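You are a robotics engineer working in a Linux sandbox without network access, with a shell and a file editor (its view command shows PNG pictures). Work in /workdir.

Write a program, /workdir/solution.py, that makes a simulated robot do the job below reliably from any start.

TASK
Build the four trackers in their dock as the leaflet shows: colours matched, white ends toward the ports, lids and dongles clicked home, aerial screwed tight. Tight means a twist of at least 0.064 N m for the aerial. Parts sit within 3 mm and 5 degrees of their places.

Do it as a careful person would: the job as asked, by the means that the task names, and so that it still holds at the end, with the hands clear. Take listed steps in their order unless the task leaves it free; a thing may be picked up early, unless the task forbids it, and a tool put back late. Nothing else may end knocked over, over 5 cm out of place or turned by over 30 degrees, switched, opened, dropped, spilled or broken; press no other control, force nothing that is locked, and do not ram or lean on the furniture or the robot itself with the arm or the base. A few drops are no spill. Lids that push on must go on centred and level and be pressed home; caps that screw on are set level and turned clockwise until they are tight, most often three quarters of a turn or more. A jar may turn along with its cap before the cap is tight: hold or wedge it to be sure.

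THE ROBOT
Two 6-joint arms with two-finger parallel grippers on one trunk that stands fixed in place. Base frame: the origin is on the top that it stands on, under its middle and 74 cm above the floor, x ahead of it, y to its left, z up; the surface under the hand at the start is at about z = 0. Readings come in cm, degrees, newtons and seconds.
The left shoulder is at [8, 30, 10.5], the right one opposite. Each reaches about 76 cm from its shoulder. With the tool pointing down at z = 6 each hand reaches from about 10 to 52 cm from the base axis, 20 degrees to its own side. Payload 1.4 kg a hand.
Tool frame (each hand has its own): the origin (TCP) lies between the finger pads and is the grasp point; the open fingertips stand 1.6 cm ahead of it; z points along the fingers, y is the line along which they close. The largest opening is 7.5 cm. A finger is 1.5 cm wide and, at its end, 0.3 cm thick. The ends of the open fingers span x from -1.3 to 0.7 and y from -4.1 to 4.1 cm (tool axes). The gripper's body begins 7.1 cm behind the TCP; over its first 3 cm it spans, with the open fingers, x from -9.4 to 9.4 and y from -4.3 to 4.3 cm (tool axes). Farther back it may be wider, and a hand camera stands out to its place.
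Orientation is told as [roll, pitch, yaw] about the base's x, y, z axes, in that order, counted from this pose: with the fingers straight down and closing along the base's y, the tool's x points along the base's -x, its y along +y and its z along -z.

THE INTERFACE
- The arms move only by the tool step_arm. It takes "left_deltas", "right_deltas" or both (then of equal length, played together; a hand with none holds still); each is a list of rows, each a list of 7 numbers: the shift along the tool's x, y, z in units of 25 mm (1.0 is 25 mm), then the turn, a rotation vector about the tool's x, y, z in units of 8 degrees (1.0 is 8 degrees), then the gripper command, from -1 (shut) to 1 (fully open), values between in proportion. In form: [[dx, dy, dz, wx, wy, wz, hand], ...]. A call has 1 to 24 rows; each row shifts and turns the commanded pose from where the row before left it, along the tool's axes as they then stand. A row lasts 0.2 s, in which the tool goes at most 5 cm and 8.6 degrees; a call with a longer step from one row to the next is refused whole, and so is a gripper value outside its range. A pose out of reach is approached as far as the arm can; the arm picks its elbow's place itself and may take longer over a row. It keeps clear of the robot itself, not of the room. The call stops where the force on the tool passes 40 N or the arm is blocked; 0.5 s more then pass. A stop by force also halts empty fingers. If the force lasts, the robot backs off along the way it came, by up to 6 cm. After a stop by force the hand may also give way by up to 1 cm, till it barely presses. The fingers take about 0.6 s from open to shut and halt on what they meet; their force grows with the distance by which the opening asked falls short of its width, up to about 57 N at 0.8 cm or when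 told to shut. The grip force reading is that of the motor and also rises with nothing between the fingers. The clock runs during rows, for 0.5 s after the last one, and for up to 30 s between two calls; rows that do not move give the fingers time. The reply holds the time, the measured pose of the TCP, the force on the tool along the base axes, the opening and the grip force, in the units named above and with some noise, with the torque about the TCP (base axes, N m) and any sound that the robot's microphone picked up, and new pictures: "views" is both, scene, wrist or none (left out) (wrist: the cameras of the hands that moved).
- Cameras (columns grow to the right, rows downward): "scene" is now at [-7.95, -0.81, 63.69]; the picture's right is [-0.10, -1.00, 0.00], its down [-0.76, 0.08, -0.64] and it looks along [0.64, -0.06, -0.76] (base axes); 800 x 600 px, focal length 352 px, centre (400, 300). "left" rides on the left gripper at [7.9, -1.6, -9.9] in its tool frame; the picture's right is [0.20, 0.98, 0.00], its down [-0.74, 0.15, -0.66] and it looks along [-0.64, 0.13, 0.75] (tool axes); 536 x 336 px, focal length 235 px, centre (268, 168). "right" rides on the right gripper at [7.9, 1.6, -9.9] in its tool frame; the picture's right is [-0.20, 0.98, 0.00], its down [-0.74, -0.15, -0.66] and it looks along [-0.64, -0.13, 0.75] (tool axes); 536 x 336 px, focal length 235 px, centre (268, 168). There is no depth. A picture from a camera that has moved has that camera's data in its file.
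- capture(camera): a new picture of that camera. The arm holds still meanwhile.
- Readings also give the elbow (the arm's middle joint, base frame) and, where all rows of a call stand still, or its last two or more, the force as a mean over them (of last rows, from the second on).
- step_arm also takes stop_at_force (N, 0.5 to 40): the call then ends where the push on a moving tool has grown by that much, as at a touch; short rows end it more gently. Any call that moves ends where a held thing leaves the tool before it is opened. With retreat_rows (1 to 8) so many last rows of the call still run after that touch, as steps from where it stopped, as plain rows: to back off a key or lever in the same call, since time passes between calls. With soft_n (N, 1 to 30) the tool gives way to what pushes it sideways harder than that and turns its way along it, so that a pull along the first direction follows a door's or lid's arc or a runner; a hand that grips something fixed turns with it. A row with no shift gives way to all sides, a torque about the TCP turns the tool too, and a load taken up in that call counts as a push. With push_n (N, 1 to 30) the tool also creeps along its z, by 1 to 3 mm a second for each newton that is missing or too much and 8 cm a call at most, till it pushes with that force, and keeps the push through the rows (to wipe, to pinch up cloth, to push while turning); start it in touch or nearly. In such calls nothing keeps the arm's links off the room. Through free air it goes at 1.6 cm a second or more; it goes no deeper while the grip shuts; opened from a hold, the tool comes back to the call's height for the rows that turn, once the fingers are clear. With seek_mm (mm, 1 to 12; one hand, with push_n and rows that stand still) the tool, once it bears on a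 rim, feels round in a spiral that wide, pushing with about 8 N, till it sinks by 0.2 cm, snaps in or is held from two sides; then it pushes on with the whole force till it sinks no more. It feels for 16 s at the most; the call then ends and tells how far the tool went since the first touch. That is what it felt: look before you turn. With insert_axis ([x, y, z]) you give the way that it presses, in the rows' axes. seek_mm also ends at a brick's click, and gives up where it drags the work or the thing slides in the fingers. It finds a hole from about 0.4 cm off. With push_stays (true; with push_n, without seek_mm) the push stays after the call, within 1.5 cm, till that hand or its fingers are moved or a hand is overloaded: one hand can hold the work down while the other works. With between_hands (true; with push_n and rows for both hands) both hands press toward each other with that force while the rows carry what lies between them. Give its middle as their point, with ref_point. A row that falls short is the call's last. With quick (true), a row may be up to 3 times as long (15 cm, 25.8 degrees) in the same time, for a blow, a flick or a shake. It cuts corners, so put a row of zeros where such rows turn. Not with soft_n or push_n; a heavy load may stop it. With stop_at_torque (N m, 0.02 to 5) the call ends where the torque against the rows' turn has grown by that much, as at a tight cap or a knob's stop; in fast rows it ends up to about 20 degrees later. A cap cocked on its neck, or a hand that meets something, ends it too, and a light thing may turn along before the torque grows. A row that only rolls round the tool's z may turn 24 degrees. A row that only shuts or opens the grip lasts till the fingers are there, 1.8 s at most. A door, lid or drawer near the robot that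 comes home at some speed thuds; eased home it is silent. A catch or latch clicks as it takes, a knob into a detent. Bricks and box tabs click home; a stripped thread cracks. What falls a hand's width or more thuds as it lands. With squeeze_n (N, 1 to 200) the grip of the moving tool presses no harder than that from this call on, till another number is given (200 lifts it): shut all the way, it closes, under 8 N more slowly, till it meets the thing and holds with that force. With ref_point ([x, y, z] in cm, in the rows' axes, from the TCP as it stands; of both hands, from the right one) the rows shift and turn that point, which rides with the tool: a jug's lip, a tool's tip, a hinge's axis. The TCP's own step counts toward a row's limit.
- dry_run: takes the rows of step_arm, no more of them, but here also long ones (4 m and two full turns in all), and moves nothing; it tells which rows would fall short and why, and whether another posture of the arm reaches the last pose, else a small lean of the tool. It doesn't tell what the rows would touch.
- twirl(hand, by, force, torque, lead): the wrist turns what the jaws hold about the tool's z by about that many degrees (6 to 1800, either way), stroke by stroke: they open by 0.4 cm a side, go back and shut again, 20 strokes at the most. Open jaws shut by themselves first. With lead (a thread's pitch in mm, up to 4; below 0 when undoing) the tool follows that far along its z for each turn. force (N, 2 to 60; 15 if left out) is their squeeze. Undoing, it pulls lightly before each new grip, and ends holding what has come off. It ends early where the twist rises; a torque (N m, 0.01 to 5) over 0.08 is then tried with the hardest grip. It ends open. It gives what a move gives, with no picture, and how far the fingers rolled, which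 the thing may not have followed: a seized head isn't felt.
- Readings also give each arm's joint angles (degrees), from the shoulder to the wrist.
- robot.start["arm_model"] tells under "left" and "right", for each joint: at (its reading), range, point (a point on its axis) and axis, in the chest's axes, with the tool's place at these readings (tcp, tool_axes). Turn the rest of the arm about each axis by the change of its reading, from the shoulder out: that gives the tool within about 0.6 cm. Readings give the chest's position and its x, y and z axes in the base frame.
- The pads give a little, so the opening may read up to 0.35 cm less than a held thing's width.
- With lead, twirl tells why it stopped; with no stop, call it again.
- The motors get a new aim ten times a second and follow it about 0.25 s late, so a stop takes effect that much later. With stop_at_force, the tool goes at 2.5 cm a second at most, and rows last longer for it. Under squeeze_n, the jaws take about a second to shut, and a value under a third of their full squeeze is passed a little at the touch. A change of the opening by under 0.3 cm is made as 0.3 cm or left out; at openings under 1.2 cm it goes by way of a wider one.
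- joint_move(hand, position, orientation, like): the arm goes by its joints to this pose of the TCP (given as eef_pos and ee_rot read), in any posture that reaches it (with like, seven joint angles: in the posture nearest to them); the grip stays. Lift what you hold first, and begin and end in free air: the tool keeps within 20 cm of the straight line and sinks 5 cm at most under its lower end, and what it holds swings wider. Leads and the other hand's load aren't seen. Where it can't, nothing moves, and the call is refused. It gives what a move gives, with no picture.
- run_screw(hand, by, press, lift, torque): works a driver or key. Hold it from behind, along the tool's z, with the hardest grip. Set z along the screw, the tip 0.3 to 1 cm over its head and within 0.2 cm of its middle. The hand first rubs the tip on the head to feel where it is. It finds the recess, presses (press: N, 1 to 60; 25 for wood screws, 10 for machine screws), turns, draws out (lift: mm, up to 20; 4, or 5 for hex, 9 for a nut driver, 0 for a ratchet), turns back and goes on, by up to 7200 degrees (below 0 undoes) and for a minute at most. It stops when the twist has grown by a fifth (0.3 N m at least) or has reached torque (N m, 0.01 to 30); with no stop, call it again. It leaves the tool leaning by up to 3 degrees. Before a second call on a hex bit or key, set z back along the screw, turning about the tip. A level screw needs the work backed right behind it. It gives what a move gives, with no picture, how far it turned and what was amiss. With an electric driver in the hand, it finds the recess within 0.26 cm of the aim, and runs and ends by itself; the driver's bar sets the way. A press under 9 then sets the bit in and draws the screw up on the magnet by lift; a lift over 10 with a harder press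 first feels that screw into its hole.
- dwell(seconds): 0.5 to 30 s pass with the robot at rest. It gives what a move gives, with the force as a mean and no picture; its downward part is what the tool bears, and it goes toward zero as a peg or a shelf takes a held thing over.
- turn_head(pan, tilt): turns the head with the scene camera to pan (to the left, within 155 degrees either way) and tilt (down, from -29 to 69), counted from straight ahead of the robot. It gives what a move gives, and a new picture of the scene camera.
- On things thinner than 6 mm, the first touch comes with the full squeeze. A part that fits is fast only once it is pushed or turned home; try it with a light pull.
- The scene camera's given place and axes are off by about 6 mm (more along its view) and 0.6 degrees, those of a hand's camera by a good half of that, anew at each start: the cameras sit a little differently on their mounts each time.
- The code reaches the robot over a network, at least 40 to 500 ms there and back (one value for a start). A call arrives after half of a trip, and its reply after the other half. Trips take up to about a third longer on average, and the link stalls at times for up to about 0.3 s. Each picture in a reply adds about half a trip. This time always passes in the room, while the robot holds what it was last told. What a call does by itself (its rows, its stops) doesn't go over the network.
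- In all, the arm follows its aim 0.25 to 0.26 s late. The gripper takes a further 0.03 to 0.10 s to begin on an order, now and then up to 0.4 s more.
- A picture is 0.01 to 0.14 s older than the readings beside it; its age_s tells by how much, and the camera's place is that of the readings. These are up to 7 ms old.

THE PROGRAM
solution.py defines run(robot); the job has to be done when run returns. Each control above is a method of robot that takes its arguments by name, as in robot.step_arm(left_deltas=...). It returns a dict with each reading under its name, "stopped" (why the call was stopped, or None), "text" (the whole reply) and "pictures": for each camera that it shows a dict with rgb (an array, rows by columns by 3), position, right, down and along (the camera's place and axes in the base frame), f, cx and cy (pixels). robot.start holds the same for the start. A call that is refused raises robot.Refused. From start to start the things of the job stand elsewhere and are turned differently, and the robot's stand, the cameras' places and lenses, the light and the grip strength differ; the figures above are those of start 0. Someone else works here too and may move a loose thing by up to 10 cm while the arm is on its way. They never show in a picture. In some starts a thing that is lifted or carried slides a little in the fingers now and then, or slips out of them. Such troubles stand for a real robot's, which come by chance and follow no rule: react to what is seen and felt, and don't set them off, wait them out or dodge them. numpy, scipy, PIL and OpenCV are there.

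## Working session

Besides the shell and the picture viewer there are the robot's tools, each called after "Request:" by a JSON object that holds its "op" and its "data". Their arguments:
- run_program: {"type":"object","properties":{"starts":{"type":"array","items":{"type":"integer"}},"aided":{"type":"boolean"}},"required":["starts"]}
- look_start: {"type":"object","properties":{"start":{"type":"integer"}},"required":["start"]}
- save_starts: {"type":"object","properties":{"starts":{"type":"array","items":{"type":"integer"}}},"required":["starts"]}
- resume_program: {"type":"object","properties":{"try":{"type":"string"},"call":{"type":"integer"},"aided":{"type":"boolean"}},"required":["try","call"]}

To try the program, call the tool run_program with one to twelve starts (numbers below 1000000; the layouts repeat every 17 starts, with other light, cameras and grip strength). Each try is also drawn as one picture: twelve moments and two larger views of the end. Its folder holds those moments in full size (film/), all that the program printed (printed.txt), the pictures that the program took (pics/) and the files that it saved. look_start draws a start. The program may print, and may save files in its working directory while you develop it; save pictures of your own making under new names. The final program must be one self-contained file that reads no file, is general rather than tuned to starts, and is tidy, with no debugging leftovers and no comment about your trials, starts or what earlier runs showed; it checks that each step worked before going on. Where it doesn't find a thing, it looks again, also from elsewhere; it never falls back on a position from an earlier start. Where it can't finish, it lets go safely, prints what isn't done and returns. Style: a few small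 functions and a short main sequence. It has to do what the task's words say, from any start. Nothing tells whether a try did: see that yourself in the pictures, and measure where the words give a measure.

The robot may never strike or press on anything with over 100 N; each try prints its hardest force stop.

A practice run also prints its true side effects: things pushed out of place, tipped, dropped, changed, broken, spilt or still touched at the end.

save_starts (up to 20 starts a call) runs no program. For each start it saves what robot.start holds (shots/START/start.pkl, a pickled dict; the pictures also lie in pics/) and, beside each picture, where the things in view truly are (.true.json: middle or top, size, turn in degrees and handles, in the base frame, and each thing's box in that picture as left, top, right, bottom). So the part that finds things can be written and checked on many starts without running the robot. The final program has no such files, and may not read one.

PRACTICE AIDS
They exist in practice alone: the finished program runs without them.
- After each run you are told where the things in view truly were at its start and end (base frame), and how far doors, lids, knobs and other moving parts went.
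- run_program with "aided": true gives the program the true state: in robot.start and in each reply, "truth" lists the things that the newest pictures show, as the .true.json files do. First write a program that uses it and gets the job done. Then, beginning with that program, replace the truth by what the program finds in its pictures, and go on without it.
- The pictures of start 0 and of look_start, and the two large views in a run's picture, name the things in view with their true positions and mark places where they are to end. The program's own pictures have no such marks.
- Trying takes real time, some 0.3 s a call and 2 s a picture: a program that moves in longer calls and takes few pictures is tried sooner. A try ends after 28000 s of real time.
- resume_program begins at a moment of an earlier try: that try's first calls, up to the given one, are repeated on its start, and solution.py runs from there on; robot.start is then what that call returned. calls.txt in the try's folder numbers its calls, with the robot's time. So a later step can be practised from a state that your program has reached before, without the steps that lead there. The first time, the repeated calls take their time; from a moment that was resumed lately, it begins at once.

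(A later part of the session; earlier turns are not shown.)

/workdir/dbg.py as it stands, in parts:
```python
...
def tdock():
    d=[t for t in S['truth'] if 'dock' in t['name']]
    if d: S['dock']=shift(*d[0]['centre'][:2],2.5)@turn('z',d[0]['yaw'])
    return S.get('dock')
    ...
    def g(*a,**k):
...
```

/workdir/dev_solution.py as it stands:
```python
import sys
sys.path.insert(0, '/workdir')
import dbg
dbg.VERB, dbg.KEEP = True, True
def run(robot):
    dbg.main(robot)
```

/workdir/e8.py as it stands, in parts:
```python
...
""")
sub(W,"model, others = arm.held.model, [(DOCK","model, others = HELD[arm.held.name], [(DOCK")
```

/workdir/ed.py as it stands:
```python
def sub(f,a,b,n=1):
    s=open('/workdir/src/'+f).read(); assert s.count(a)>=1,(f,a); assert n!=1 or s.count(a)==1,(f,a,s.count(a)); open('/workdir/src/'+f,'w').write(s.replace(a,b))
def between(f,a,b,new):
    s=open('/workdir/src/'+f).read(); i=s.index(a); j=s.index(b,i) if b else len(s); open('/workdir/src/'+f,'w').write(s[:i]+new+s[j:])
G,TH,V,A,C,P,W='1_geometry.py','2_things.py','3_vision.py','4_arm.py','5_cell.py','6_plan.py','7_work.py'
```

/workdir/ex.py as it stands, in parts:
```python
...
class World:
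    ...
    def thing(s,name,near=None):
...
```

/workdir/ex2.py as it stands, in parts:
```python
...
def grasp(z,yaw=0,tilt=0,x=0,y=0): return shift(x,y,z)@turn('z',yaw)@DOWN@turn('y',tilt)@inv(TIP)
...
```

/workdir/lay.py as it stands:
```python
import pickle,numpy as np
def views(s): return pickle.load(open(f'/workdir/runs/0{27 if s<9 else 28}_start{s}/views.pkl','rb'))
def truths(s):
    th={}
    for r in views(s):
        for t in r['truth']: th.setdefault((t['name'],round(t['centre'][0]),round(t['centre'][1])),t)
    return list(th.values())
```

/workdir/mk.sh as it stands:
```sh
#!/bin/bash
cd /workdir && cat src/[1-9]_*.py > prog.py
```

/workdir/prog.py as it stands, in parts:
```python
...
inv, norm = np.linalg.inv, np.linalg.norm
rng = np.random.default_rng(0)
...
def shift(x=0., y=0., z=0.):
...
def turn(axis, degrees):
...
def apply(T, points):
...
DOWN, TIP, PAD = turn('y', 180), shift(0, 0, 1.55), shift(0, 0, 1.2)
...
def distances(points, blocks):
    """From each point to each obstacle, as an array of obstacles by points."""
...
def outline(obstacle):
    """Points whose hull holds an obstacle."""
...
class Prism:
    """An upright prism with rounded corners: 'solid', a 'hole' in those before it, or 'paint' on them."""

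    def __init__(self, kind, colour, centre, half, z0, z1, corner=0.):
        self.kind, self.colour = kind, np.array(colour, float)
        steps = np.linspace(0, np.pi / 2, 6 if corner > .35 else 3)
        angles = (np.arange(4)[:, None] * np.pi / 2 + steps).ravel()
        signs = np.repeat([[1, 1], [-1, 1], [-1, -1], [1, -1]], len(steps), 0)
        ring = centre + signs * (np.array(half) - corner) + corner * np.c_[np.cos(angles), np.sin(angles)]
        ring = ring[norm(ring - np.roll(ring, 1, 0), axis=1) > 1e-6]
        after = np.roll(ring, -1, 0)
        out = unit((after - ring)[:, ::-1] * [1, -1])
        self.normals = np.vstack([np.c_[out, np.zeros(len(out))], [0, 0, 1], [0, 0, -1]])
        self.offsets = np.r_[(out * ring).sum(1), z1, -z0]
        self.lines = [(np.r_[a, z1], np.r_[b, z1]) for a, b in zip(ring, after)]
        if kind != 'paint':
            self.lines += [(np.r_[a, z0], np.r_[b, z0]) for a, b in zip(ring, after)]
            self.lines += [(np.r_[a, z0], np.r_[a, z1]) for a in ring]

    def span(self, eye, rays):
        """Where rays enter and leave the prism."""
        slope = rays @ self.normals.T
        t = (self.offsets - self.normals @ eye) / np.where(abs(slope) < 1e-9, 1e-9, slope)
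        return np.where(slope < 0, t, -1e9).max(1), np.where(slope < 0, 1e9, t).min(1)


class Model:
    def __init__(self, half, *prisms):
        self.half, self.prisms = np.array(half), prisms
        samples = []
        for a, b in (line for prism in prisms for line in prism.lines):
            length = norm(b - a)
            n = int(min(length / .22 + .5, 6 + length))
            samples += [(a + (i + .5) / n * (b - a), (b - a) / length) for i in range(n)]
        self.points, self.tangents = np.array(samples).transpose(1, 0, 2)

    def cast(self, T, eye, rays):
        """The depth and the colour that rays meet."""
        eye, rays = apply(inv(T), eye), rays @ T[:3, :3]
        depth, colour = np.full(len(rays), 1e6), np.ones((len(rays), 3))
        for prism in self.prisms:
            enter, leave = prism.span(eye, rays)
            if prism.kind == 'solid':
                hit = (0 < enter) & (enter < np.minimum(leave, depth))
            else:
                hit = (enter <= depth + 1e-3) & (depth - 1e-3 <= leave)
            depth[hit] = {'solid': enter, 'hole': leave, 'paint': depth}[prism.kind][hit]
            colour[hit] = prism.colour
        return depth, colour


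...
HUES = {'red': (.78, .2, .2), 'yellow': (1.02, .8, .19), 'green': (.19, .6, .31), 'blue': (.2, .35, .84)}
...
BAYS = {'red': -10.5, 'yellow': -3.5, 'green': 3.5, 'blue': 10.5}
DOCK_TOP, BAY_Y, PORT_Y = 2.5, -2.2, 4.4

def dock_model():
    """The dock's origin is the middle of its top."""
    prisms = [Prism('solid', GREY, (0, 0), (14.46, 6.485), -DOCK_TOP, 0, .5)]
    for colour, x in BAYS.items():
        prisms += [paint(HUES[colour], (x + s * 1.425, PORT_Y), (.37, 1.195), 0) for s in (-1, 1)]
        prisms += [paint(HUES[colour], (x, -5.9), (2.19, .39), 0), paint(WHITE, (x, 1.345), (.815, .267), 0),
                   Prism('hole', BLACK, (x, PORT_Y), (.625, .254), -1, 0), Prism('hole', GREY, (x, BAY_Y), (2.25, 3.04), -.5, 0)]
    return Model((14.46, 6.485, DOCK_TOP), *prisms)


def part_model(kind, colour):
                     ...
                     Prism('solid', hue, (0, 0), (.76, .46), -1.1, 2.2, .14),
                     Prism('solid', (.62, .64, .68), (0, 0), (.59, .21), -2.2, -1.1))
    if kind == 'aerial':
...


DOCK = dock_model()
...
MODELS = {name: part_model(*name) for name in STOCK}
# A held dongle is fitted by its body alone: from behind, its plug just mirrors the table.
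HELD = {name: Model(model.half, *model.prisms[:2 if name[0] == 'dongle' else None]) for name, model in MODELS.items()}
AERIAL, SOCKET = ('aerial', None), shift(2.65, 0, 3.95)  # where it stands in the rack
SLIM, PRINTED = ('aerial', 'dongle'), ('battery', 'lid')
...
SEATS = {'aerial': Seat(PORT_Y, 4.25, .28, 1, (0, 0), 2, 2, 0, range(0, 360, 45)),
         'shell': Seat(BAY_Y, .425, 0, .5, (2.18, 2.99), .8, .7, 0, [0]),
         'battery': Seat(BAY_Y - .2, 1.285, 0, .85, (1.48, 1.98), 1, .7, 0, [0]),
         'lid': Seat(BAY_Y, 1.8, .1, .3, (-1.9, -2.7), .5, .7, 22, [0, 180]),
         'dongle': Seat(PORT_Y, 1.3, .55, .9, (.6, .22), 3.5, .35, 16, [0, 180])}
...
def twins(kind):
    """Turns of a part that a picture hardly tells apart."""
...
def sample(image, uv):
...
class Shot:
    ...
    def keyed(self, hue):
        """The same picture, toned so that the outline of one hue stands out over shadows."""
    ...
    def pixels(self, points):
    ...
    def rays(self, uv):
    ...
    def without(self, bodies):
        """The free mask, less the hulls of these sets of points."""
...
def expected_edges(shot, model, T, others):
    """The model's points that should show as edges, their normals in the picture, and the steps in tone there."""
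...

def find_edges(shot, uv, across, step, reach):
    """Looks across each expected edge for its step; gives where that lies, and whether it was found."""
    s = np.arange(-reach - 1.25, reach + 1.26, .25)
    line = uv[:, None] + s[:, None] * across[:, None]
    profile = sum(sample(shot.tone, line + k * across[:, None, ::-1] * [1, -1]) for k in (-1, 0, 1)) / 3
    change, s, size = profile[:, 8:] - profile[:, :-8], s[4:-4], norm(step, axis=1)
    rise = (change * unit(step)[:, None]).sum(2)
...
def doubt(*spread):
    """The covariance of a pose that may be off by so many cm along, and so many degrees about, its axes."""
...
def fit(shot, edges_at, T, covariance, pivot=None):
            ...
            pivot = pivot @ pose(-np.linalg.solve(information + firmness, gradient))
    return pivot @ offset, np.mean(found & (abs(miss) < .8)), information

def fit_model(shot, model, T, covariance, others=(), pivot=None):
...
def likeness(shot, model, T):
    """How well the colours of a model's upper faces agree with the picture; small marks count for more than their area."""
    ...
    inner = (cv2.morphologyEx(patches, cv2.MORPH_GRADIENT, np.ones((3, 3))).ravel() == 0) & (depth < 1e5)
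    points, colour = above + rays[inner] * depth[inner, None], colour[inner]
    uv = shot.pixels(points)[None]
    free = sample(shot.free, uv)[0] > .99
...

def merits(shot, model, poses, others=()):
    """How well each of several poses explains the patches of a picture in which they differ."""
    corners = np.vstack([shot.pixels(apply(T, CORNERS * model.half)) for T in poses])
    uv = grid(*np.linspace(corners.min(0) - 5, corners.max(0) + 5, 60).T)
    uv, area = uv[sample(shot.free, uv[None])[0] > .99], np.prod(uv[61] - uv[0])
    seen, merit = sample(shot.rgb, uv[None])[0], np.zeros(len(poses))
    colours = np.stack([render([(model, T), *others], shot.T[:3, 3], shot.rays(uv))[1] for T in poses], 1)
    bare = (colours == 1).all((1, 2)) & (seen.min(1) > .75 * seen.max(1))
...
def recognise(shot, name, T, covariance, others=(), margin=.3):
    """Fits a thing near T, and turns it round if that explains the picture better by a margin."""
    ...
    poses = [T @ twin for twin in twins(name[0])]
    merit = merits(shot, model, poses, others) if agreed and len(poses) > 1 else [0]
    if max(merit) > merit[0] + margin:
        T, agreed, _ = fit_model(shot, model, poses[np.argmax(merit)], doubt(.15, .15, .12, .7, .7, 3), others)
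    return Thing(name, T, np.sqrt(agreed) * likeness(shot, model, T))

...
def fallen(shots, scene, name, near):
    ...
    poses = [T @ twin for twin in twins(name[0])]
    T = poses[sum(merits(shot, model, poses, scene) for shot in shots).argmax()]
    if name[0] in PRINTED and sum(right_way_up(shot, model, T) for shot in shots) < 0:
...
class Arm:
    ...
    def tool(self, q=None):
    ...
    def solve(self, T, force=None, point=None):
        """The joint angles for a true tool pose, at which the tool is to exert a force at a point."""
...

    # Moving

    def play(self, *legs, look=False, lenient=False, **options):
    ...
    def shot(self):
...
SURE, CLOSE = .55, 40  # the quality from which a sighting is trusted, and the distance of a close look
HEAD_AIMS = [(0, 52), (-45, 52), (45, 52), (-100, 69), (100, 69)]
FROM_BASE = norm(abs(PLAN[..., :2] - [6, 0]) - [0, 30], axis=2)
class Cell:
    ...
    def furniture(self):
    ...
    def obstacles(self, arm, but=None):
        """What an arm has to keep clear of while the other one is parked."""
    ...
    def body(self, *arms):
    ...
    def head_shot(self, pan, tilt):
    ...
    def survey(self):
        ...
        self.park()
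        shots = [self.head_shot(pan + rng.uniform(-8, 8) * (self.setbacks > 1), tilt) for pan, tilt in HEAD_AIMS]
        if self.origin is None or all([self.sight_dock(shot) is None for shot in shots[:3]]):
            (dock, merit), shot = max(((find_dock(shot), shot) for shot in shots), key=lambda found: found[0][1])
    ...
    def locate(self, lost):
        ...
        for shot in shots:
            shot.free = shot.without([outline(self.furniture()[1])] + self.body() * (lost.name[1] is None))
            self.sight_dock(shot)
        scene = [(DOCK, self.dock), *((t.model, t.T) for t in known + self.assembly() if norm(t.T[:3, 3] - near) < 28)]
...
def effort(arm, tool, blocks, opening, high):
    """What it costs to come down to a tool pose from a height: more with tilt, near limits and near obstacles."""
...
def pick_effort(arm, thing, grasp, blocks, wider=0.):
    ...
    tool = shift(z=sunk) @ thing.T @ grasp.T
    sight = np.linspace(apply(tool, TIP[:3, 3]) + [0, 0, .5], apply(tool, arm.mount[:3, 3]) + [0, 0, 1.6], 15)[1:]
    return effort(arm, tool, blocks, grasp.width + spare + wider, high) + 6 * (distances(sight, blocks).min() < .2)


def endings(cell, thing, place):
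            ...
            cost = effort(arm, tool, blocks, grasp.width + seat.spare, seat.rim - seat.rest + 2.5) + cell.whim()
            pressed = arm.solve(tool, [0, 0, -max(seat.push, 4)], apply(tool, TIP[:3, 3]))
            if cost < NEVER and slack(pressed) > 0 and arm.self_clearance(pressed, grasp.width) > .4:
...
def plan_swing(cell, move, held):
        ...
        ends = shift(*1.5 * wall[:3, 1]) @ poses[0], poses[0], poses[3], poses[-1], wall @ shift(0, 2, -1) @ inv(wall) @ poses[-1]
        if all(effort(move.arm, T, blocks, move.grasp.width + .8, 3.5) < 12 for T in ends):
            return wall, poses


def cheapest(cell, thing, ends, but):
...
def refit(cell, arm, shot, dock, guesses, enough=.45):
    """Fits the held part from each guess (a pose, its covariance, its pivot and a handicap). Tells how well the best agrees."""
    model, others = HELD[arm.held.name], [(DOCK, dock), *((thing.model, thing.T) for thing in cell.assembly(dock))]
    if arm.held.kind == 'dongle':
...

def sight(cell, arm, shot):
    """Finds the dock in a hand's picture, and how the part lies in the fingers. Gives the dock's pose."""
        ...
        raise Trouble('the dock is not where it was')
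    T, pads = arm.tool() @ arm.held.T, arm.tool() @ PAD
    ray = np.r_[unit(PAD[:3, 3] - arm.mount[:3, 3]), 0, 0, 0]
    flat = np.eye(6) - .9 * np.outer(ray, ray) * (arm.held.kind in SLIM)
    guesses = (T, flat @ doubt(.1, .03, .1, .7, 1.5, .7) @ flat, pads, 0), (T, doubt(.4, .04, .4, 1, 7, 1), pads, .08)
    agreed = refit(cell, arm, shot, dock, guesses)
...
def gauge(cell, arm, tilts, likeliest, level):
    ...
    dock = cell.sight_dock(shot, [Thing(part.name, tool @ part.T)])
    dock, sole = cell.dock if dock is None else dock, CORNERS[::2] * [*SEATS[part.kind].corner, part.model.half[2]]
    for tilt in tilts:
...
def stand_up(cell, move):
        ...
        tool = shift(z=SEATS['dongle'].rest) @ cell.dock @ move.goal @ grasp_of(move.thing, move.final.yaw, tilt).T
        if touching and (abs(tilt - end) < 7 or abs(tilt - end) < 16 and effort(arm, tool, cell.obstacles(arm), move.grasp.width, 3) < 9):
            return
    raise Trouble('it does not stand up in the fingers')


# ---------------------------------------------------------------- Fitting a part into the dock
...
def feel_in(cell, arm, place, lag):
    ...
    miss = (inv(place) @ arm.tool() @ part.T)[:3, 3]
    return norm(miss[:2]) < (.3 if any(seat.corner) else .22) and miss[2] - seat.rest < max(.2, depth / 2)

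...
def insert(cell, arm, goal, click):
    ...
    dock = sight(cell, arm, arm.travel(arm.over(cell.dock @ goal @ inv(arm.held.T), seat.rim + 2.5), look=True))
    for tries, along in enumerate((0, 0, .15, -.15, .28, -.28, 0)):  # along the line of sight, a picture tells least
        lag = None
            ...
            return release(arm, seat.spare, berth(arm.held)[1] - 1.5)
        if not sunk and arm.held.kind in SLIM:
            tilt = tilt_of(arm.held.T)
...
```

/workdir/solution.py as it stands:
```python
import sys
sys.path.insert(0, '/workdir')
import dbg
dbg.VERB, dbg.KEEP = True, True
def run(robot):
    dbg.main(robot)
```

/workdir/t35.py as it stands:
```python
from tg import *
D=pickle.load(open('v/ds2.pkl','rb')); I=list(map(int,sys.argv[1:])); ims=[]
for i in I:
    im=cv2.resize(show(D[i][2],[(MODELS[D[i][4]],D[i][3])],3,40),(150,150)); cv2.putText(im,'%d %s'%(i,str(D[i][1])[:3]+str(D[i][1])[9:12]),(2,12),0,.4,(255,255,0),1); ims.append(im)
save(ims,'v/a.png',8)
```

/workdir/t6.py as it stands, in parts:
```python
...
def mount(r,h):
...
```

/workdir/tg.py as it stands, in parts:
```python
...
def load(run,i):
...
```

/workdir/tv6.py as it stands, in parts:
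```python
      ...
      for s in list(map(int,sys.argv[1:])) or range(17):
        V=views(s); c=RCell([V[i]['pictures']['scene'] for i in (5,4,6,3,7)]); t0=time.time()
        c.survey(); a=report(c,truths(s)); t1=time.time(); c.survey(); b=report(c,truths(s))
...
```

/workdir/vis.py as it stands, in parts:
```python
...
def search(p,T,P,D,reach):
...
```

```bash
cd /workdir; export OMP_NUM_THREADS=1; cp -r src src_059; python3 - <<'EOF'
from ed import *
# dock height
sub(TH,"DOCK_TOP, BAY_Y, PORT_Y = 2.5, -2.2, 4.4","DOCK_TOP, BAY_Y, PORT_Y = 2.6, -2.2, 4.4")
sub(TH,"(14.46, 6.485), -DOCK_TOP, 0, .5)]","(14.46, 6.485), -2.5, 0, .5)]")
sub(TH,"""# A held dongle is fitted by its body alone: from behind, its plug just mirrors the table.
HELD =""","""# The same without the dongles' plugs, which mirror the table or the light.
MATT =""")
# vision
sub(V,"""def find_edges(shot, uv, across, step, reach):
    \"\"\"Looks across each expected edge for its step; gives where that lies, and whether it was found.\"\"\"
    s = np.arange(-reach - 1.25, reach + 1.26, .25)
    line = uv[:, None] + s[:, None] * across[:, None]
    profile = sum(sample(shot.tone, line + k * across[:, None, ::-1] * [1, -1]) for k in (-1, 0, 1)) / 3
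""","""def profiles(image, uv, across, offsets):
    \"\"\"An image along lines across edges, averaged a little along the edges.\"\"\"
    line = uv[:, None] + offsets[:, None] * across[:, None]
    return sum(sample(image, line + k * across[:, None, ::-1] * [1, -1]) for k in (-1, 0, 1)) / 3


def find_edges(shot, uv, across, step, reach):
    \"\"\"Looks across each expected edge for its step; gives where that lies, and whether it was found.\"\"\"
    s = np.arange(-reach - 1.25, reach + 1.26, .25)
    profile, line = profiles(shot.tone, uv, across, s), uv[:, None] + s[:, None] * across[:, None]
""")
sub(V,"np.mean(found & (abs(miss) < .8)), information","np.sum(found & (abs(miss) < .8)) / max(len(miss), 14), information")
sub(V,'''def merits(shot, model, poses, others=()):
    """How well each of several poses explains the patches of a picture in which they differ."""
''','''def plug_shows(shot, model, T, others):
    """Above 0 if a dongle's plug, dull or glinting, has a sharp outline; below 0 if there is a soft shadow at most."""
    points, across, _ = expected_edges(shot, model, T, others)
    plug = apply(inv(T), points)[:, 2] < -1.45
    light = np.log(profiles(shot.rgb, shot.pixels(points[plug]), across[plug], np.arange(-5, 5.1, .5)).mean(2) + .07)
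    sharpness = abs(light[:, 8:-4] - light[:, 4:-8] - (light[:, 12:] - light[:, :-12]) / 3).max(1)
    return (np.minimum(sharpness / .12, 1) - .5).sum() / max(plug.sum(), 6)


def merits(shot, name, poses, others=()):
    """How well each of several poses explains the patches of a picture in which they differ."""
    model, lying = MODELS[name], name[0] == 'dongle' and abs(poses[0][2, 2]) < .7
''')
sub(V,"""    seen, merit = sample(shot.rgb, uv[None])[0], np.zeros(len(poses))
""","""    seen, merit = sample(shot.rgb, uv[None])[0], np.array([16 * plug_shows(shot, model, T, others) if lying else 0. for T in poses])
""")
sub(V,"merit = merits(shot, model, poses, others) if","merit = merits(shot, name, poses, others) if")
sub(V,"np.sqrt(agreed) * likeness(shot, model, T))","np.sqrt(agreed) * likeness(shot, MATT[name], T))")
sub(V,"sum(merits(shot, model, poses, scene) for","sum(merits(shot, name, poses, scene) for")
# arm
sub(A,"""    # Moving
""","""    def blind(self, tool, point, blocks):
        \"\"\"Tells if an obstacle stands between the camera and a point.\"\"\"
        return distances(np.linspace(point, apply(tool, self.mount[:3, 3]), 25)[2:], blocks).min() < .2

    # Moving
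""")
sub(P,"""    sight = np.linspace(apply(tool, TIP[:3, 3]) + [0, 0, .5], apply(tool, arm.mount[:3, 3]) + [0, 0, 1.6], 15)[1:]
    return effort(arm, tool, blocks, grasp.width + spare + wider, high) + 6 * (distances(sight, blocks).min() < .2)
""","""    blind = arm.blind(shift(z=1.6) @ tool, apply(tool, TIP[:3, 3]) + [0, 0, .5], blocks)
    return effort(arm, tool, blocks, grasp.width + spare + wider, high) + 6 * blind
""")
sub(P,"""            pressed = arm.solve(tool,""","""            cost += 3 * (thing.kind == 'dongle' and arm.blind(shift(z=1) @ tool, apply(tool, TIP[:3, 3]), blocks))
            pressed = arm.solve(tool,""")
sub(P,"""        if all(effort(move.arm, T, blocks, move.grasp.width + .8, 3.5) < 12 for T in ends):
            return wall, poses
""","""        if all(effort(move.arm, T, blocks, move.grasp.width + .8, 3.5) < 12 for T in ends):
            if not move.arm.blind(ends[-1], apply(ends[-1], TIP[:3, 3]), blocks):
                return wall, poses
""")
# cell
sub(C,"""        shots = [self.head_shot(pan + rng.uniform(-8, 8) * (self.setbacks > 1), tilt) for pan, tilt in HEAD_AIMS]
""","""        shots = [self.head_shot(pan + rng.uniform(-8, 8) * (self.setbacks > 1), tilt) for pan, tilt in HEAD_AIMS][::-1]
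""")
sub(C,"HEAD_AIMS = [(0, 52), (-45, 52), (45, 52), (-100, 69), (100, 69)]","HEAD_AIMS = [(100, 69), (-100, 69), (45, 52), (-45, 52), (0, 52)]")
sub(C,"""            shot.free = shot.without([outline(self.furniture()[1])] + self.body() * (lost.name[1] is None))
""","""            vivid = cv2.dilate(np.float32(np.ptp(shot.rgb, axis=2) > .2 + .2 * shot.rgb.max(2)), np.ones((9, 9)))
            shot.free = shot.without([outline(self.furniture()[1])]) * np.maximum(shot.without(self.body()), vivid)
""")
# work
sub(W,"model, others = HELD[arm.held.name]","model, others = MATT[arm.held.name]")
sub(W,"""    T, pads = arm.tool() @ arm.held.T, arm.tool() @ PAD
""","""    T, pads = arm.tool() @ arm.held.T, arm.tool() @ PAD
    if hidden_in_hand(cell, arm):
        return dock
""")
sub(W,"""def sight(cell, arm, shot):""","""def hidden_in_hand(cell, arm):
    return arm.held.kind == 'dongle' and arm.blind(arm.tool(), apply(arm.tool(), TIP[:3, 3]), cell.obstacles(arm))


def sight(cell, arm, shot):""")
sub(W,"[*SEATS[part.kind].corner, part.model.half[2]]","[*SEATS[part.kind].corner, part.model.half[2] - .07]")
sub(W,"""move.grasp.width, 3) < 9):
            return
""","""move.grasp.width, 3) < 9):
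            return
        if touching and abs(tilt - start) < 3:
            break
""")
sub(W,"(0, 0, .15, -.15, .28, -.28, 0)","(0, 0, .15, -.15, 0)")
sub(W,"miss[2] - seat.rest < max(.2, depth / 2)","miss[2] - seat.rest < max(.2, depth / 2)")
sub(W,"        if not sunk and arm.held.kind in SLIM:","        if not sunk and arm.held.kind in SLIM and not hidden_in_hand(cell, arm):")
EOF
sed -i 's/\[:2\],2\.5)@turn/[:2],2.6)@turn/' dbg.py; grep -n "2.6)@turn" dbg.py | cut -c1-80; ./mk.sh; grep -n HELD prog.py; cat > t34.py <<'EOF'
from tg import *
import time
D=pickle.load(open('v/ds2.pkl','rb')); FL=twins('dongle')[1]
for kind in('head','near','own'):
    R=[]; g=np.random.default_rng(0); t0=time.time()
    for i,d in enumerate(D):
        if d[0]!=kind or '052_start228' in d[1] and i%8: continue
        row=[i]
        for tw in (np.eye(4),FL):
            t=recognise(d[2],d[4],shift(*g.normal(0,.2,2))@d[3]@tw,doubt(.7,.7,.15,1,1,3))
            row+=[t.T[:3,2]@d[3][:3,2]<0,t.quality]
        R.append(row)
    R=np.array(R,float); print(kind,len(R),'right->wrong %d wrong stays %d'%(R[:,1].sum(),R[:,3].sum()),'q',np.percentile(R[:,2],[5,15,50]),'low %d'%(R[:,2]<.55).sum(),R[R[:,1]>0,0].astype(int)[:14],R[R[:,2]<.55,0].astype(int)[:24],'%.0fs'%(time.time()-t0),flush=True)
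EOF
python3 t34.py & python3 tv6.py > v/a.txt; wait; cat v/a.txt
```

```text
19:    if d: S['dock']=shift(*d[0]['centre'][:2],2.6)@turn('z',d[0]['yaw'])
head 208 right->wrong 1 wrong stays 1 q [0.82 0.87 0.92] low 0 [594] [] 20s
near 523 right->wrong 3 wrong stays 4 q [0.53 0.66 0.8 ] low 37 [316 811 828] [ 10  16 212 214 248 249 269 292 349 350 352 354 436 479 495 496 500 502 590 606 656 676 677 678] 51s
own 70 right->wrong 0 wrong stays 0 q [0.54 0.57 0.68] low 5 [] [216 299 328 597 662] 7s
0 7 5 s minq 0.78 ["MISS ('lid', None) [14.7, -35.9]", "-1 ('lid', None) []"]
1 7 5 s minq 0.66 []
2 8 6 s minq 0.62 ["yaw ('battery', None) 88 q0.62"]
3 6 4 s minq 0.55 ["yaw ('dongle', 'red') 179 q0.59"]
4 6 5 s minq 0.73 []
5 5 3 s minq 0.65 ["MISS ('shell', 'red') [39.7, 4.2]", "MISS ('battery', None) [31.3, 4.4]", "MISS ('battery', None) [35.5, 17.9]", "MISS ('battery', None) [50.5, 21.9]", "MISS ('lid', None) [8.9, -48.0]", "-1 ('lid', None) []", "-3 ('battery', None) []", "-1 ('shell', 'red') []", "-1 ('dongle', 'blue') []"]
6 7 5 s minq 0.51 []
7 7 5 s minq 0.50 ["yaw ('shell', 'red') 179 q0.63"] minq 0.50 ["yaw ('shell', 'red') 179 q0.60"]
8 6 5 s minq 0.69 ["MISS ('dongle', 'yellow') [13.8, -43.9]", "-1 ('dongle', 'yellow') []"]
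9 7 5 s minq 0.70 []
10 6 5 s minq 0.50 ["-1 ('dongle', 'blue') []"] minq 0.64 ["+1 ('battery', None) [(60.0, -35.0, 0.64)]", "-1 ('dongle', 'blue') []"]
11 7 5 s minq 0.74 ["MISS ('battery', None) [17.6, 69.0]", "MISS ('battery', None) [14.4, 41.9]", "-2 ('battery', None) []"]
12 6 5 s minq 0.50 ["MISS ('lid', None) [14.7, -42.8]", "MISS ('lid', None) [61.4, -56.3]", "-2 ('lid', None) []"]
13 7 4 s minq 0.59 ["MISS ('battery', None) [46.8, 16.3]", "MISS ('shell', 'yellow') [47.4, 27.9]", "MISS ('shell', 'blue') [52.1, 8.6]", "-1 ('shell', 'yellow') []", "-1 ('shell', 'blue') []"] minq 0.58 ["MISS ('battery', None) [46.8, 16.3]", "MISS ('shell', 'yellow') [47.4, 27.9]", "MISS ('shell', 'blue') [52.1, 8.6]", "+2 ('battery', None) [(61.0, -39.0, 0.58), (63.0, -27.0, 0.58), (62.0, -32.0, 0.59)]", "-1 ('shell', 'yellow') []", "-1 ('shell', 'blue') []"]
14 6 5 s minq 0.73 ["MISS ('dongle', 'green') [14.3, -40.0]", "-1 ('dongle', 'green') []"]
15 6 5 s minq 0.46 ["MISS ('battery', None) [44.4, 26.4]", "MISS ('shell', 'blue') [31.6, 24.4]", "MISS ('battery', None) [28.1, 13.2]", "MISS ('dongle', 'red') [50.9, -66.5]", "MISS ('dongle', 'green') [52.5, -52.9]", "+1 ('battery', None) [(61.0, -25.0, 0.57), (59.0, -31.0, 0.52), (71.0, -11.0, 0.46)]", "-1 ('shell', 'blue') []", "-1 ('dongle', 'red') []", "-1 ('dongle', 'green') []"] minq 0.50 ["MISS ('battery', None) [44.4, 26.4]", "MISS ('shell', 'blue') [31.6, 24.4]", "MISS ('battery', None) [28.1, 13.2]", "MISS ('dongle', 'red') [50.9, -66.5]", "MISS ('dongle', 'green') [52.5, -52.9]", "+1 ('battery', None) [(61.0, -25.0, 0.59), (70.0, -13.0, 0.55), (59.0, -31.0, 0.52)]", "-1 ('shell', 'blue') []", "-1 ('dongle', 'red') []", "-1 ('dongle', 'green') []"]
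16 8 5 s minq 0.64 ["MISS ('lid', None) [61.4, -49.9]", "MISS ('dongle', 'green') [12.9, -52.5]", "yaw ('dongle', 'blue') 170 q0.66", "-1 ('lid', None) []", "-1 ('dongle', 'green') []"] minq 0.66 ["MISS ('lid', None) [61.4, -49.9]", "MISS ('dongle', 'green') [12.9, -52.5]", "yaw ('dongle', 'blue') 172 q0.66", "-1 ('lid', None) []", "-1 ('dongle', 'green') []"]
```

```bash
cd /workdir; export OMP_NUM_THREADS=1; mkdir -p /tmp/old && cat src_059/*.py > /tmp/old/prog.py && cp tv6.py tp1.py tv2.py lay.py vis.py /tmp/old/; sed -i 's/for i in (5,4,6,3,7)/for i in (7,3,6,4,5)/' tv6.py; (PYTHONPATH=/workdir python3 /tmp/old/tv6.py > v/old.txt 2>&1 &  python3 tv6.py > v/a.txt; wait); echo OLD; cut -c1-230 v/old.txt | sed 's/, None//g'; echo NEW; cut -c1-230 v/a.txt | sed 's/, None//g'; python3 t35.py 594 316 811 828 10 16 212 214 248 249 269 292 349 350 352 354 436 479 495 496 500 502 590 606 656 676 677 678 216 299 328 597
```

```text
OLD
Traceback (most recent call last):
  File "/tmp/old/tv6.py", line 4, in <module>
    from tp1 import *
  File "/tmp/old/tp1.py", line 2, in <module>
    from fake import *
  File "/workdir/fake.py", line 3, in <module>
    from prog import *
  File "/tmp/old/prog.py", line 9, in <module>
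    import cv2
ModuleNotFoundError: No module named 'cv2'
NEW
0 7 6 s minq 0.81 ["MISS ('lid') [14.7, -35.9]", "-1 ('lid') []"]
1 6 5 s minq 0.62 []
2 7 6 s minq 0.63 ["yaw ('battery') -26 q0.63", "yaw ('battery') 87 q0.63"] minq 0.59 ["yaw ('battery') -26 q0.59", "yaw ('battery') 87 q0.63"]
3 6 6 s minq 0.61 ["MISS ('dongle', 'red') [56.5, -44.9]", "-1 ('dongle', 'red') []"]
4 7 5 s minq 0.67 []
5 7 5 s minq 0.70 ["MISS ('lid') [8.9, -48.0]", "-1 ('lid') []", "-1 ('dongle', 'blue') []"]
6 7 6 s minq 0.52 []
7 8 6 s minq 0.50 []
8 8 6 s minq 0.69 ["MISS ('dongle', 'yellow') [13.8, -43.9]", "-1 ('dongle', 'yellow') []"]
9 8 6 s minq 0.63 []
10 7 5 s minq 0.50 ["-1 ('dongle', 'blue') []"]
11 8 6 s minq 0.82 ["MISS ('battery') [17.6, 69.0]", "MISS ('battery') [14.4, 41.9]", "-2 ('battery') []"]
12 7 5 s minq 0.50 ["MISS ('lid') [14.7, -42.8]", "MISS ('lid') [61.4, -56.3]", "-2 ('lid') []"]
13 7 5 s minq 0.70 []
14 7 5 s minq 0.73 ["MISS ('dongle', 'green') [14.3, -40.0]", "-1 ('dongle', 'green') []"]
15 6 5 s minq 0.50 ["MISS ('dongle', 'red') [50.9, -66.5]", "MISS ('dongle', 'green') [52.5, -52.9]", "-1 ('dongle', 'red') []", "-1 ('dongle', 'green') []"]
16 8 6 s minq 0.55 ["MISS ('lid') [61.4, -49.9]", "MISS ('dongle', 'green') [12.9, -52.5]", "-1 ('lid') []", "-1 ('dongle', 'green') []"]
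```

View /workdir/v/a.png

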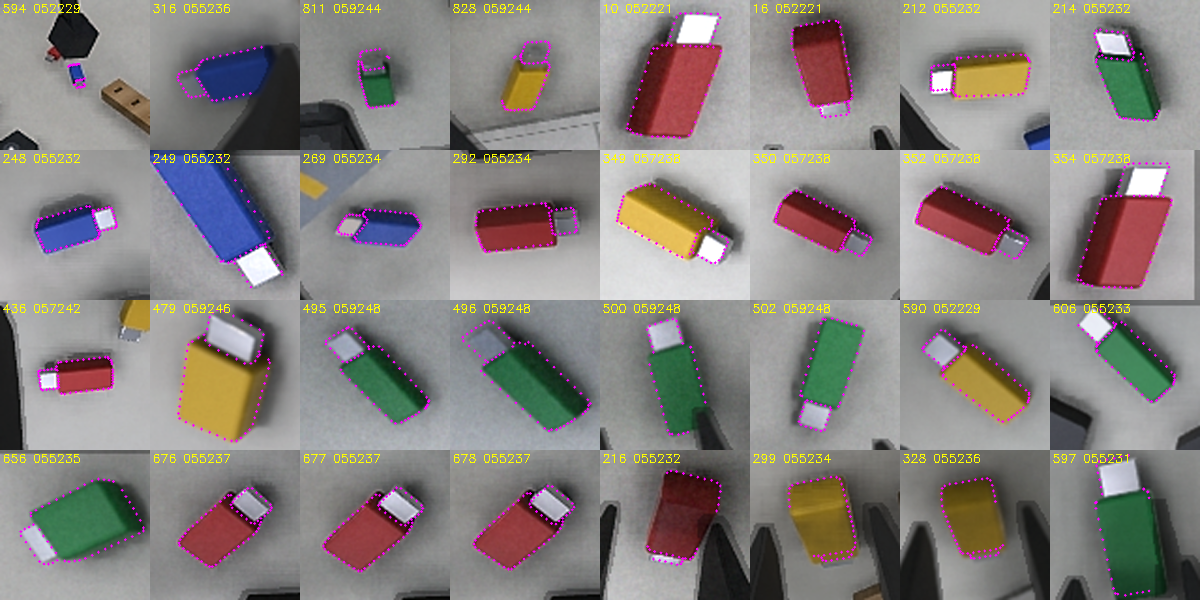

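```bash
cd /workdir; export OMP_NUM_THREADS=1; cat > t39.py <<'EOF'
from tg import *
D=pickle.load(open('v/ds2.pkl','rb'))
def quiet(n):
    m=MODELS[n]; p=copy(m.prisms[2]); p.lines=[]; return Model(m.half,*m.prisms[:2],p)
Q={n:quiet(n) for n in MODELS if n[0]=='dongle'}; R=[]
for i,d in enumerate(D):
    if d[0]=='head' or '052_start228' in d[1] and i%8: continue
    n=d[4]; r=[i]
    for m,s in((MODELS[n],d[2]),(MATT[n],d[2]),(Q[n],d[2]),(Q[n],d[2].keyed(HUES[n[1]])),(MODELS[n],d[2].keyed(HUES[n[1]]))):
        T,a,_=fit_model(s,m,shift(*rng.normal(0,.2,2))@d[3],doubt(.7,.7,.15,1,1,3)); r+=[a]
    R.append(r+[likeness(d[2],MATT[n],T)])
R=np.array(R); print(np.percentile(R[:,1:],[2,5,15,50],axis=0))
print(R[np.isin(R[:,0],[10,16,212,214,248,249,269,292,349,350,352,354,436,479,495,496,500,502,590,606,656,676,216,299,328,597])])
EOF
python3 t39.py; cd /tmp/old; cp /workdir/fake.py .; ln -sfn /workdir/runs runs; ln -sfn /workdir/shots shots; PYTHONPATH=/tmp/old:/workdir:$PYTHONPATH python3 tv6.py 2 3 6 15 16 | cut -c1-230 | sed 's/, None//g'
```

```text
[[0.42 0.61 0.61 0.52 0.49 0.62]
 [0.48 0.63 0.64 0.57 0.53 0.68]
 [0.56 0.67 0.7  0.67 0.63 0.85]
 [0.7  0.81 0.88 0.92 0.86 0.94]]
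[[ 10.     0.59   0.71   0.71   0.9    0.9    0.55]
 [ 16.     0.73   0.93   0.93   1.     1.     0.66]
 [212.     0.57   0.69   0.64   0.64   0.65   0.68]
 [214.     0.42   0.58   0.69   0.77   0.71   0.71]
 [216.     0.68   0.81   0.85   0.93   0.86   0.62]
 [248.     0.43   0.64   0.72   0.75   0.65   0.74]
 [249.     0.58   0.63   0.52   0.54   0.62   0.71]
 [269.     0.53   0.68   0.78   0.89   0.91   0.66]
 [292.     0.47   0.76   0.76   0.84   0.84   0.81]
 [299.     0.62   0.67   0.67   0.59   0.56   0.74]
 [328.     0.61   0.75   0.76   0.76   0.77   0.69]
 [349.     0.51   0.63   0.69   0.67   0.55   0.58]
 [350.     0.71   0.9    0.89   0.94   0.95   0.61]
 [352.     0.57   0.83   0.78   0.89   0.93   0.53]
 [354.     0.63   0.9    0.9    0.95   0.95   0.5 ]
 [436.     0.69   0.94   0.94   0.97   0.97   0.65]
 [479.     0.48   0.63   0.7    0.89   0.83   0.75]
 [495.     0.67   0.94   0.9    0.9    0.88   0.63]
 [496.     0.58   0.77   0.81   0.65   0.65   0.68]
 [500.     0.4    0.64   0.64   1.     1.     0.84]
 [502.     0.57   0.72   0.81   0.94   0.94   0.68]
 [590.     0.57   0.74   0.83   0.72   0.74   0.72]
 [597.     0.33   0.42   0.63   0.68   0.51   0.84]
 [606.     0.75   0.95   0.94   0.97   0.98   0.57]
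 [656.     0.66   0.77   0.77   0.7    0.7    0.64]
 [676.     0.57   0.81   0.95   0.97   0.87   0.64]]
2 7 6 s minq 0.60 ["yaw ('battery') -26 q0.60", "yaw ('battery') 87 q0.62"] minq 0.61 ["yaw ('battery') -25 q0.61", "yaw ('battery') 87 q0.62"]
3 6 4 s minq 0.54 ["MISS ('dongle', 'red') [56.5, -44.9]", "-1 ('dongle', 'red') []"]
6 6 5 s minq 0.53 []
15 6 4 s minq 0.50 ["MISS ('dongle', 'red') [50.9, -66.5]", "MISS ('dongle', 'green') [52.5, -52.9]", "-1 ('dongle', 'red') []", "-1 ('dongle', 'green') []"]
16 7 6 s minq 0.64 ["MISS ('lid') [61.4, -49.9]", "MISS ('dongle', 'green') [12.9, -52.5]", "-1 ('lid') []", "-1 ('dongle', 'green') []"]
```

```bash
cd /workdir; export OMP_NUM_THREADS=1; python3 - <<'EOF'
from ed import *
sub(TH,'''    """An upright prism with rounded corners: 'solid', a 'hole' in those before it, or 'paint' on them."""

    def __init__(self, kind, colour, centre, half, z0, z1, corner=0.):
        self.kind, self.colour = kind, np.array(colour, float)
''','''    """An upright prism with rounded corners: 'solid', a 'hole' in those before it, or 'paint' on them."""

    def __init__(self, kind, colour, centre, half, z0, z1, corner=0., shiny=False):
        self.kind, self.colour, self.shiny = kind, np.array(colour, float), shiny
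''')
sub(TH,'''class Model:
    def __init__(self, half, *prisms):''','''class Model:
    """A body of prisms, with points along its edges; shiny prisms have none, as they may be lighter or darker than the table."""

    def __init__(self, half, *prisms):''')
sub(TH,"for a, b in (line for prism in prisms for line in prism.lines):","for a, b in (line for prism in prisms if not prism.shiny for line in prism.lines):")
sub(TH,"                     Prism('solid', (.62, .64, .68), (0, 0), (.59, .21), -2.2, -1.1))","                     Prism(*PLUG, shiny=True))")
sub(TH,"DOCK_TOP, BAY_Y,","PLUG = 'solid', (.62, .64, .68), (0, 0), (.59, .21), -2.2, -1.1\nDOCK_TOP, BAY_Y,")
between(TH,"# The same without the dongles' plugs","AERIAL, SOCKET","")
sub(V,"""    points, across, _ = expected_edges(shot, model, T, others)
    plug =""","""    points, across, _ = expected_edges(shot, Model(model.half, Prism(*PLUG)), T, [(model, T), *others])
    plug =""")
sub(V,"likeness(shot, MATT[name], T)","likeness(shot, model, T)")
sub(V,"""    points, colour = above + rays[inner] * depth[inner, None], colour[inner]
""","""    inner &= (colour != PLUG[1]).any(1)
    points, colour = above + rays[inner] * depth[inner, None], colour[inner]
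""")
sub(W,"model, others = MATT[arm.held.name]","model, others = arm.held.model")
EOF
./mk.sh; python3 t34.py & python3 tv6.py > v/b.txt; wait; diff <(cut -d' ' -f1,7- v/a.txt) <(cut -d' ' -f1,7- v/b.txt) | cut -c1-250; cat > t40.py <<'EOF'
from tg import *
import glob,re
G=[]
for d in sorted(sum((glob.glob('runs/%s*/o.txt'%p) for p in ('057','059')),[])):
    run=d.split('/')[1]
    for l in open(d):
        m=re.search(r' (sight|gauge) (\S+).*true-est in dock (\[.*?\]) tilt (\S+)/(\S+) im(\d+)',l)
        if m:
            tag,s,k=load(run,int(m[6]))
            if k['name'][0]!='dongle' or rng.random()<.5: continue
            td=[t for t in k['truth'] if 'dock' in t['name']]; tr=[t for t in k['truth'] if 'dongle' in t['name'] and k['name'][1] in t['name']]
            c=apply(k['dock']@inv(shift(*td[0]['centre'][:2],2.6)@turn('z',td[0]['yaw'])),tr[0]['centre']); row=[m[1]=='gauge']
            oth=[(DOCK,k['dock'])]+[(MODELS[n],k['dock']@T) for n,T in k['fitted']]; s2=s.keyed(HUES[k['name'][1]]); M=MODELS[k['name']]
            if not k['guesses']: continue
            for mm in (Model(M.half,*M.prisms[:2]),M):
                F=[(*fit_model(s2,mm,T,sp,oth,pv)[:2],h) for T,sp,pv,h in k['guesses']]; T,a,_=max(F,key=lambda f:f[1]-f[2])
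                row+=[a,10*norm((c-T[:3,3])[:2]),abs(np.degrees(np.arccos(T[2,2].clip(-1,1)))-float(m[4])),len(expected_edges(s2,mm,T,oth)[0])]
            G.append(row)
G=np.array(G,float)
for g in(0,1): print((G[:,0]==g).sum()); print(np.percentile(G[G[:,0]==g,1:],[5,50,90],axis=0))
EOF
python3 t40.py
```

```text
head 208 right->wrong 1 wrong stays 1 q [0.83 0.9  0.95] low 0 [594] [] 21s
near 523 right->wrong 3 wrong stays 4 q [0.61 0.74 0.88] low 13 [316 811 828] [ 10 212 249 349 352 354 685 686 773 807 808 859 894] 49s
own 70 right->wrong 0 wrong stays 0 q [0.6  0.66 0.79] low 0 [] [] 7s
4c4
< 3 ["MISS ('dongle', 'red') [56.5, -44.9]", "-1 ('dongle', 'red') []"]
---
> 3 ["yaw ('dongle', 'red') 179 q0.47"]
8c8
< 7 []
---
> 7 ["yaw ('shell', 'red') 179 q0.60"]
166
[[ 0.    0.25  0.19  0.    0.    0.27  0.19  0.  ]
 [ 0.98  1.36  0.85 17.    1.    1.36  0.85 17.  ]
 [ 1.    4.78 16.78 23.5   1.    4.78 16.13 24.  ]]
47
[[ 0.    0.4   0.11  3.    0.    0.51  0.12  3.  ]
 [ 1.    1.34  0.9  20.    1.    1.41  1.04 21.  ]
 [ 1.    2.37  9.16 25.    1.    2.51 11.74 25.  ]]
```

```bash
cd /workdir; cp dev_solution.py solution.py
```

```text
(no output)
```

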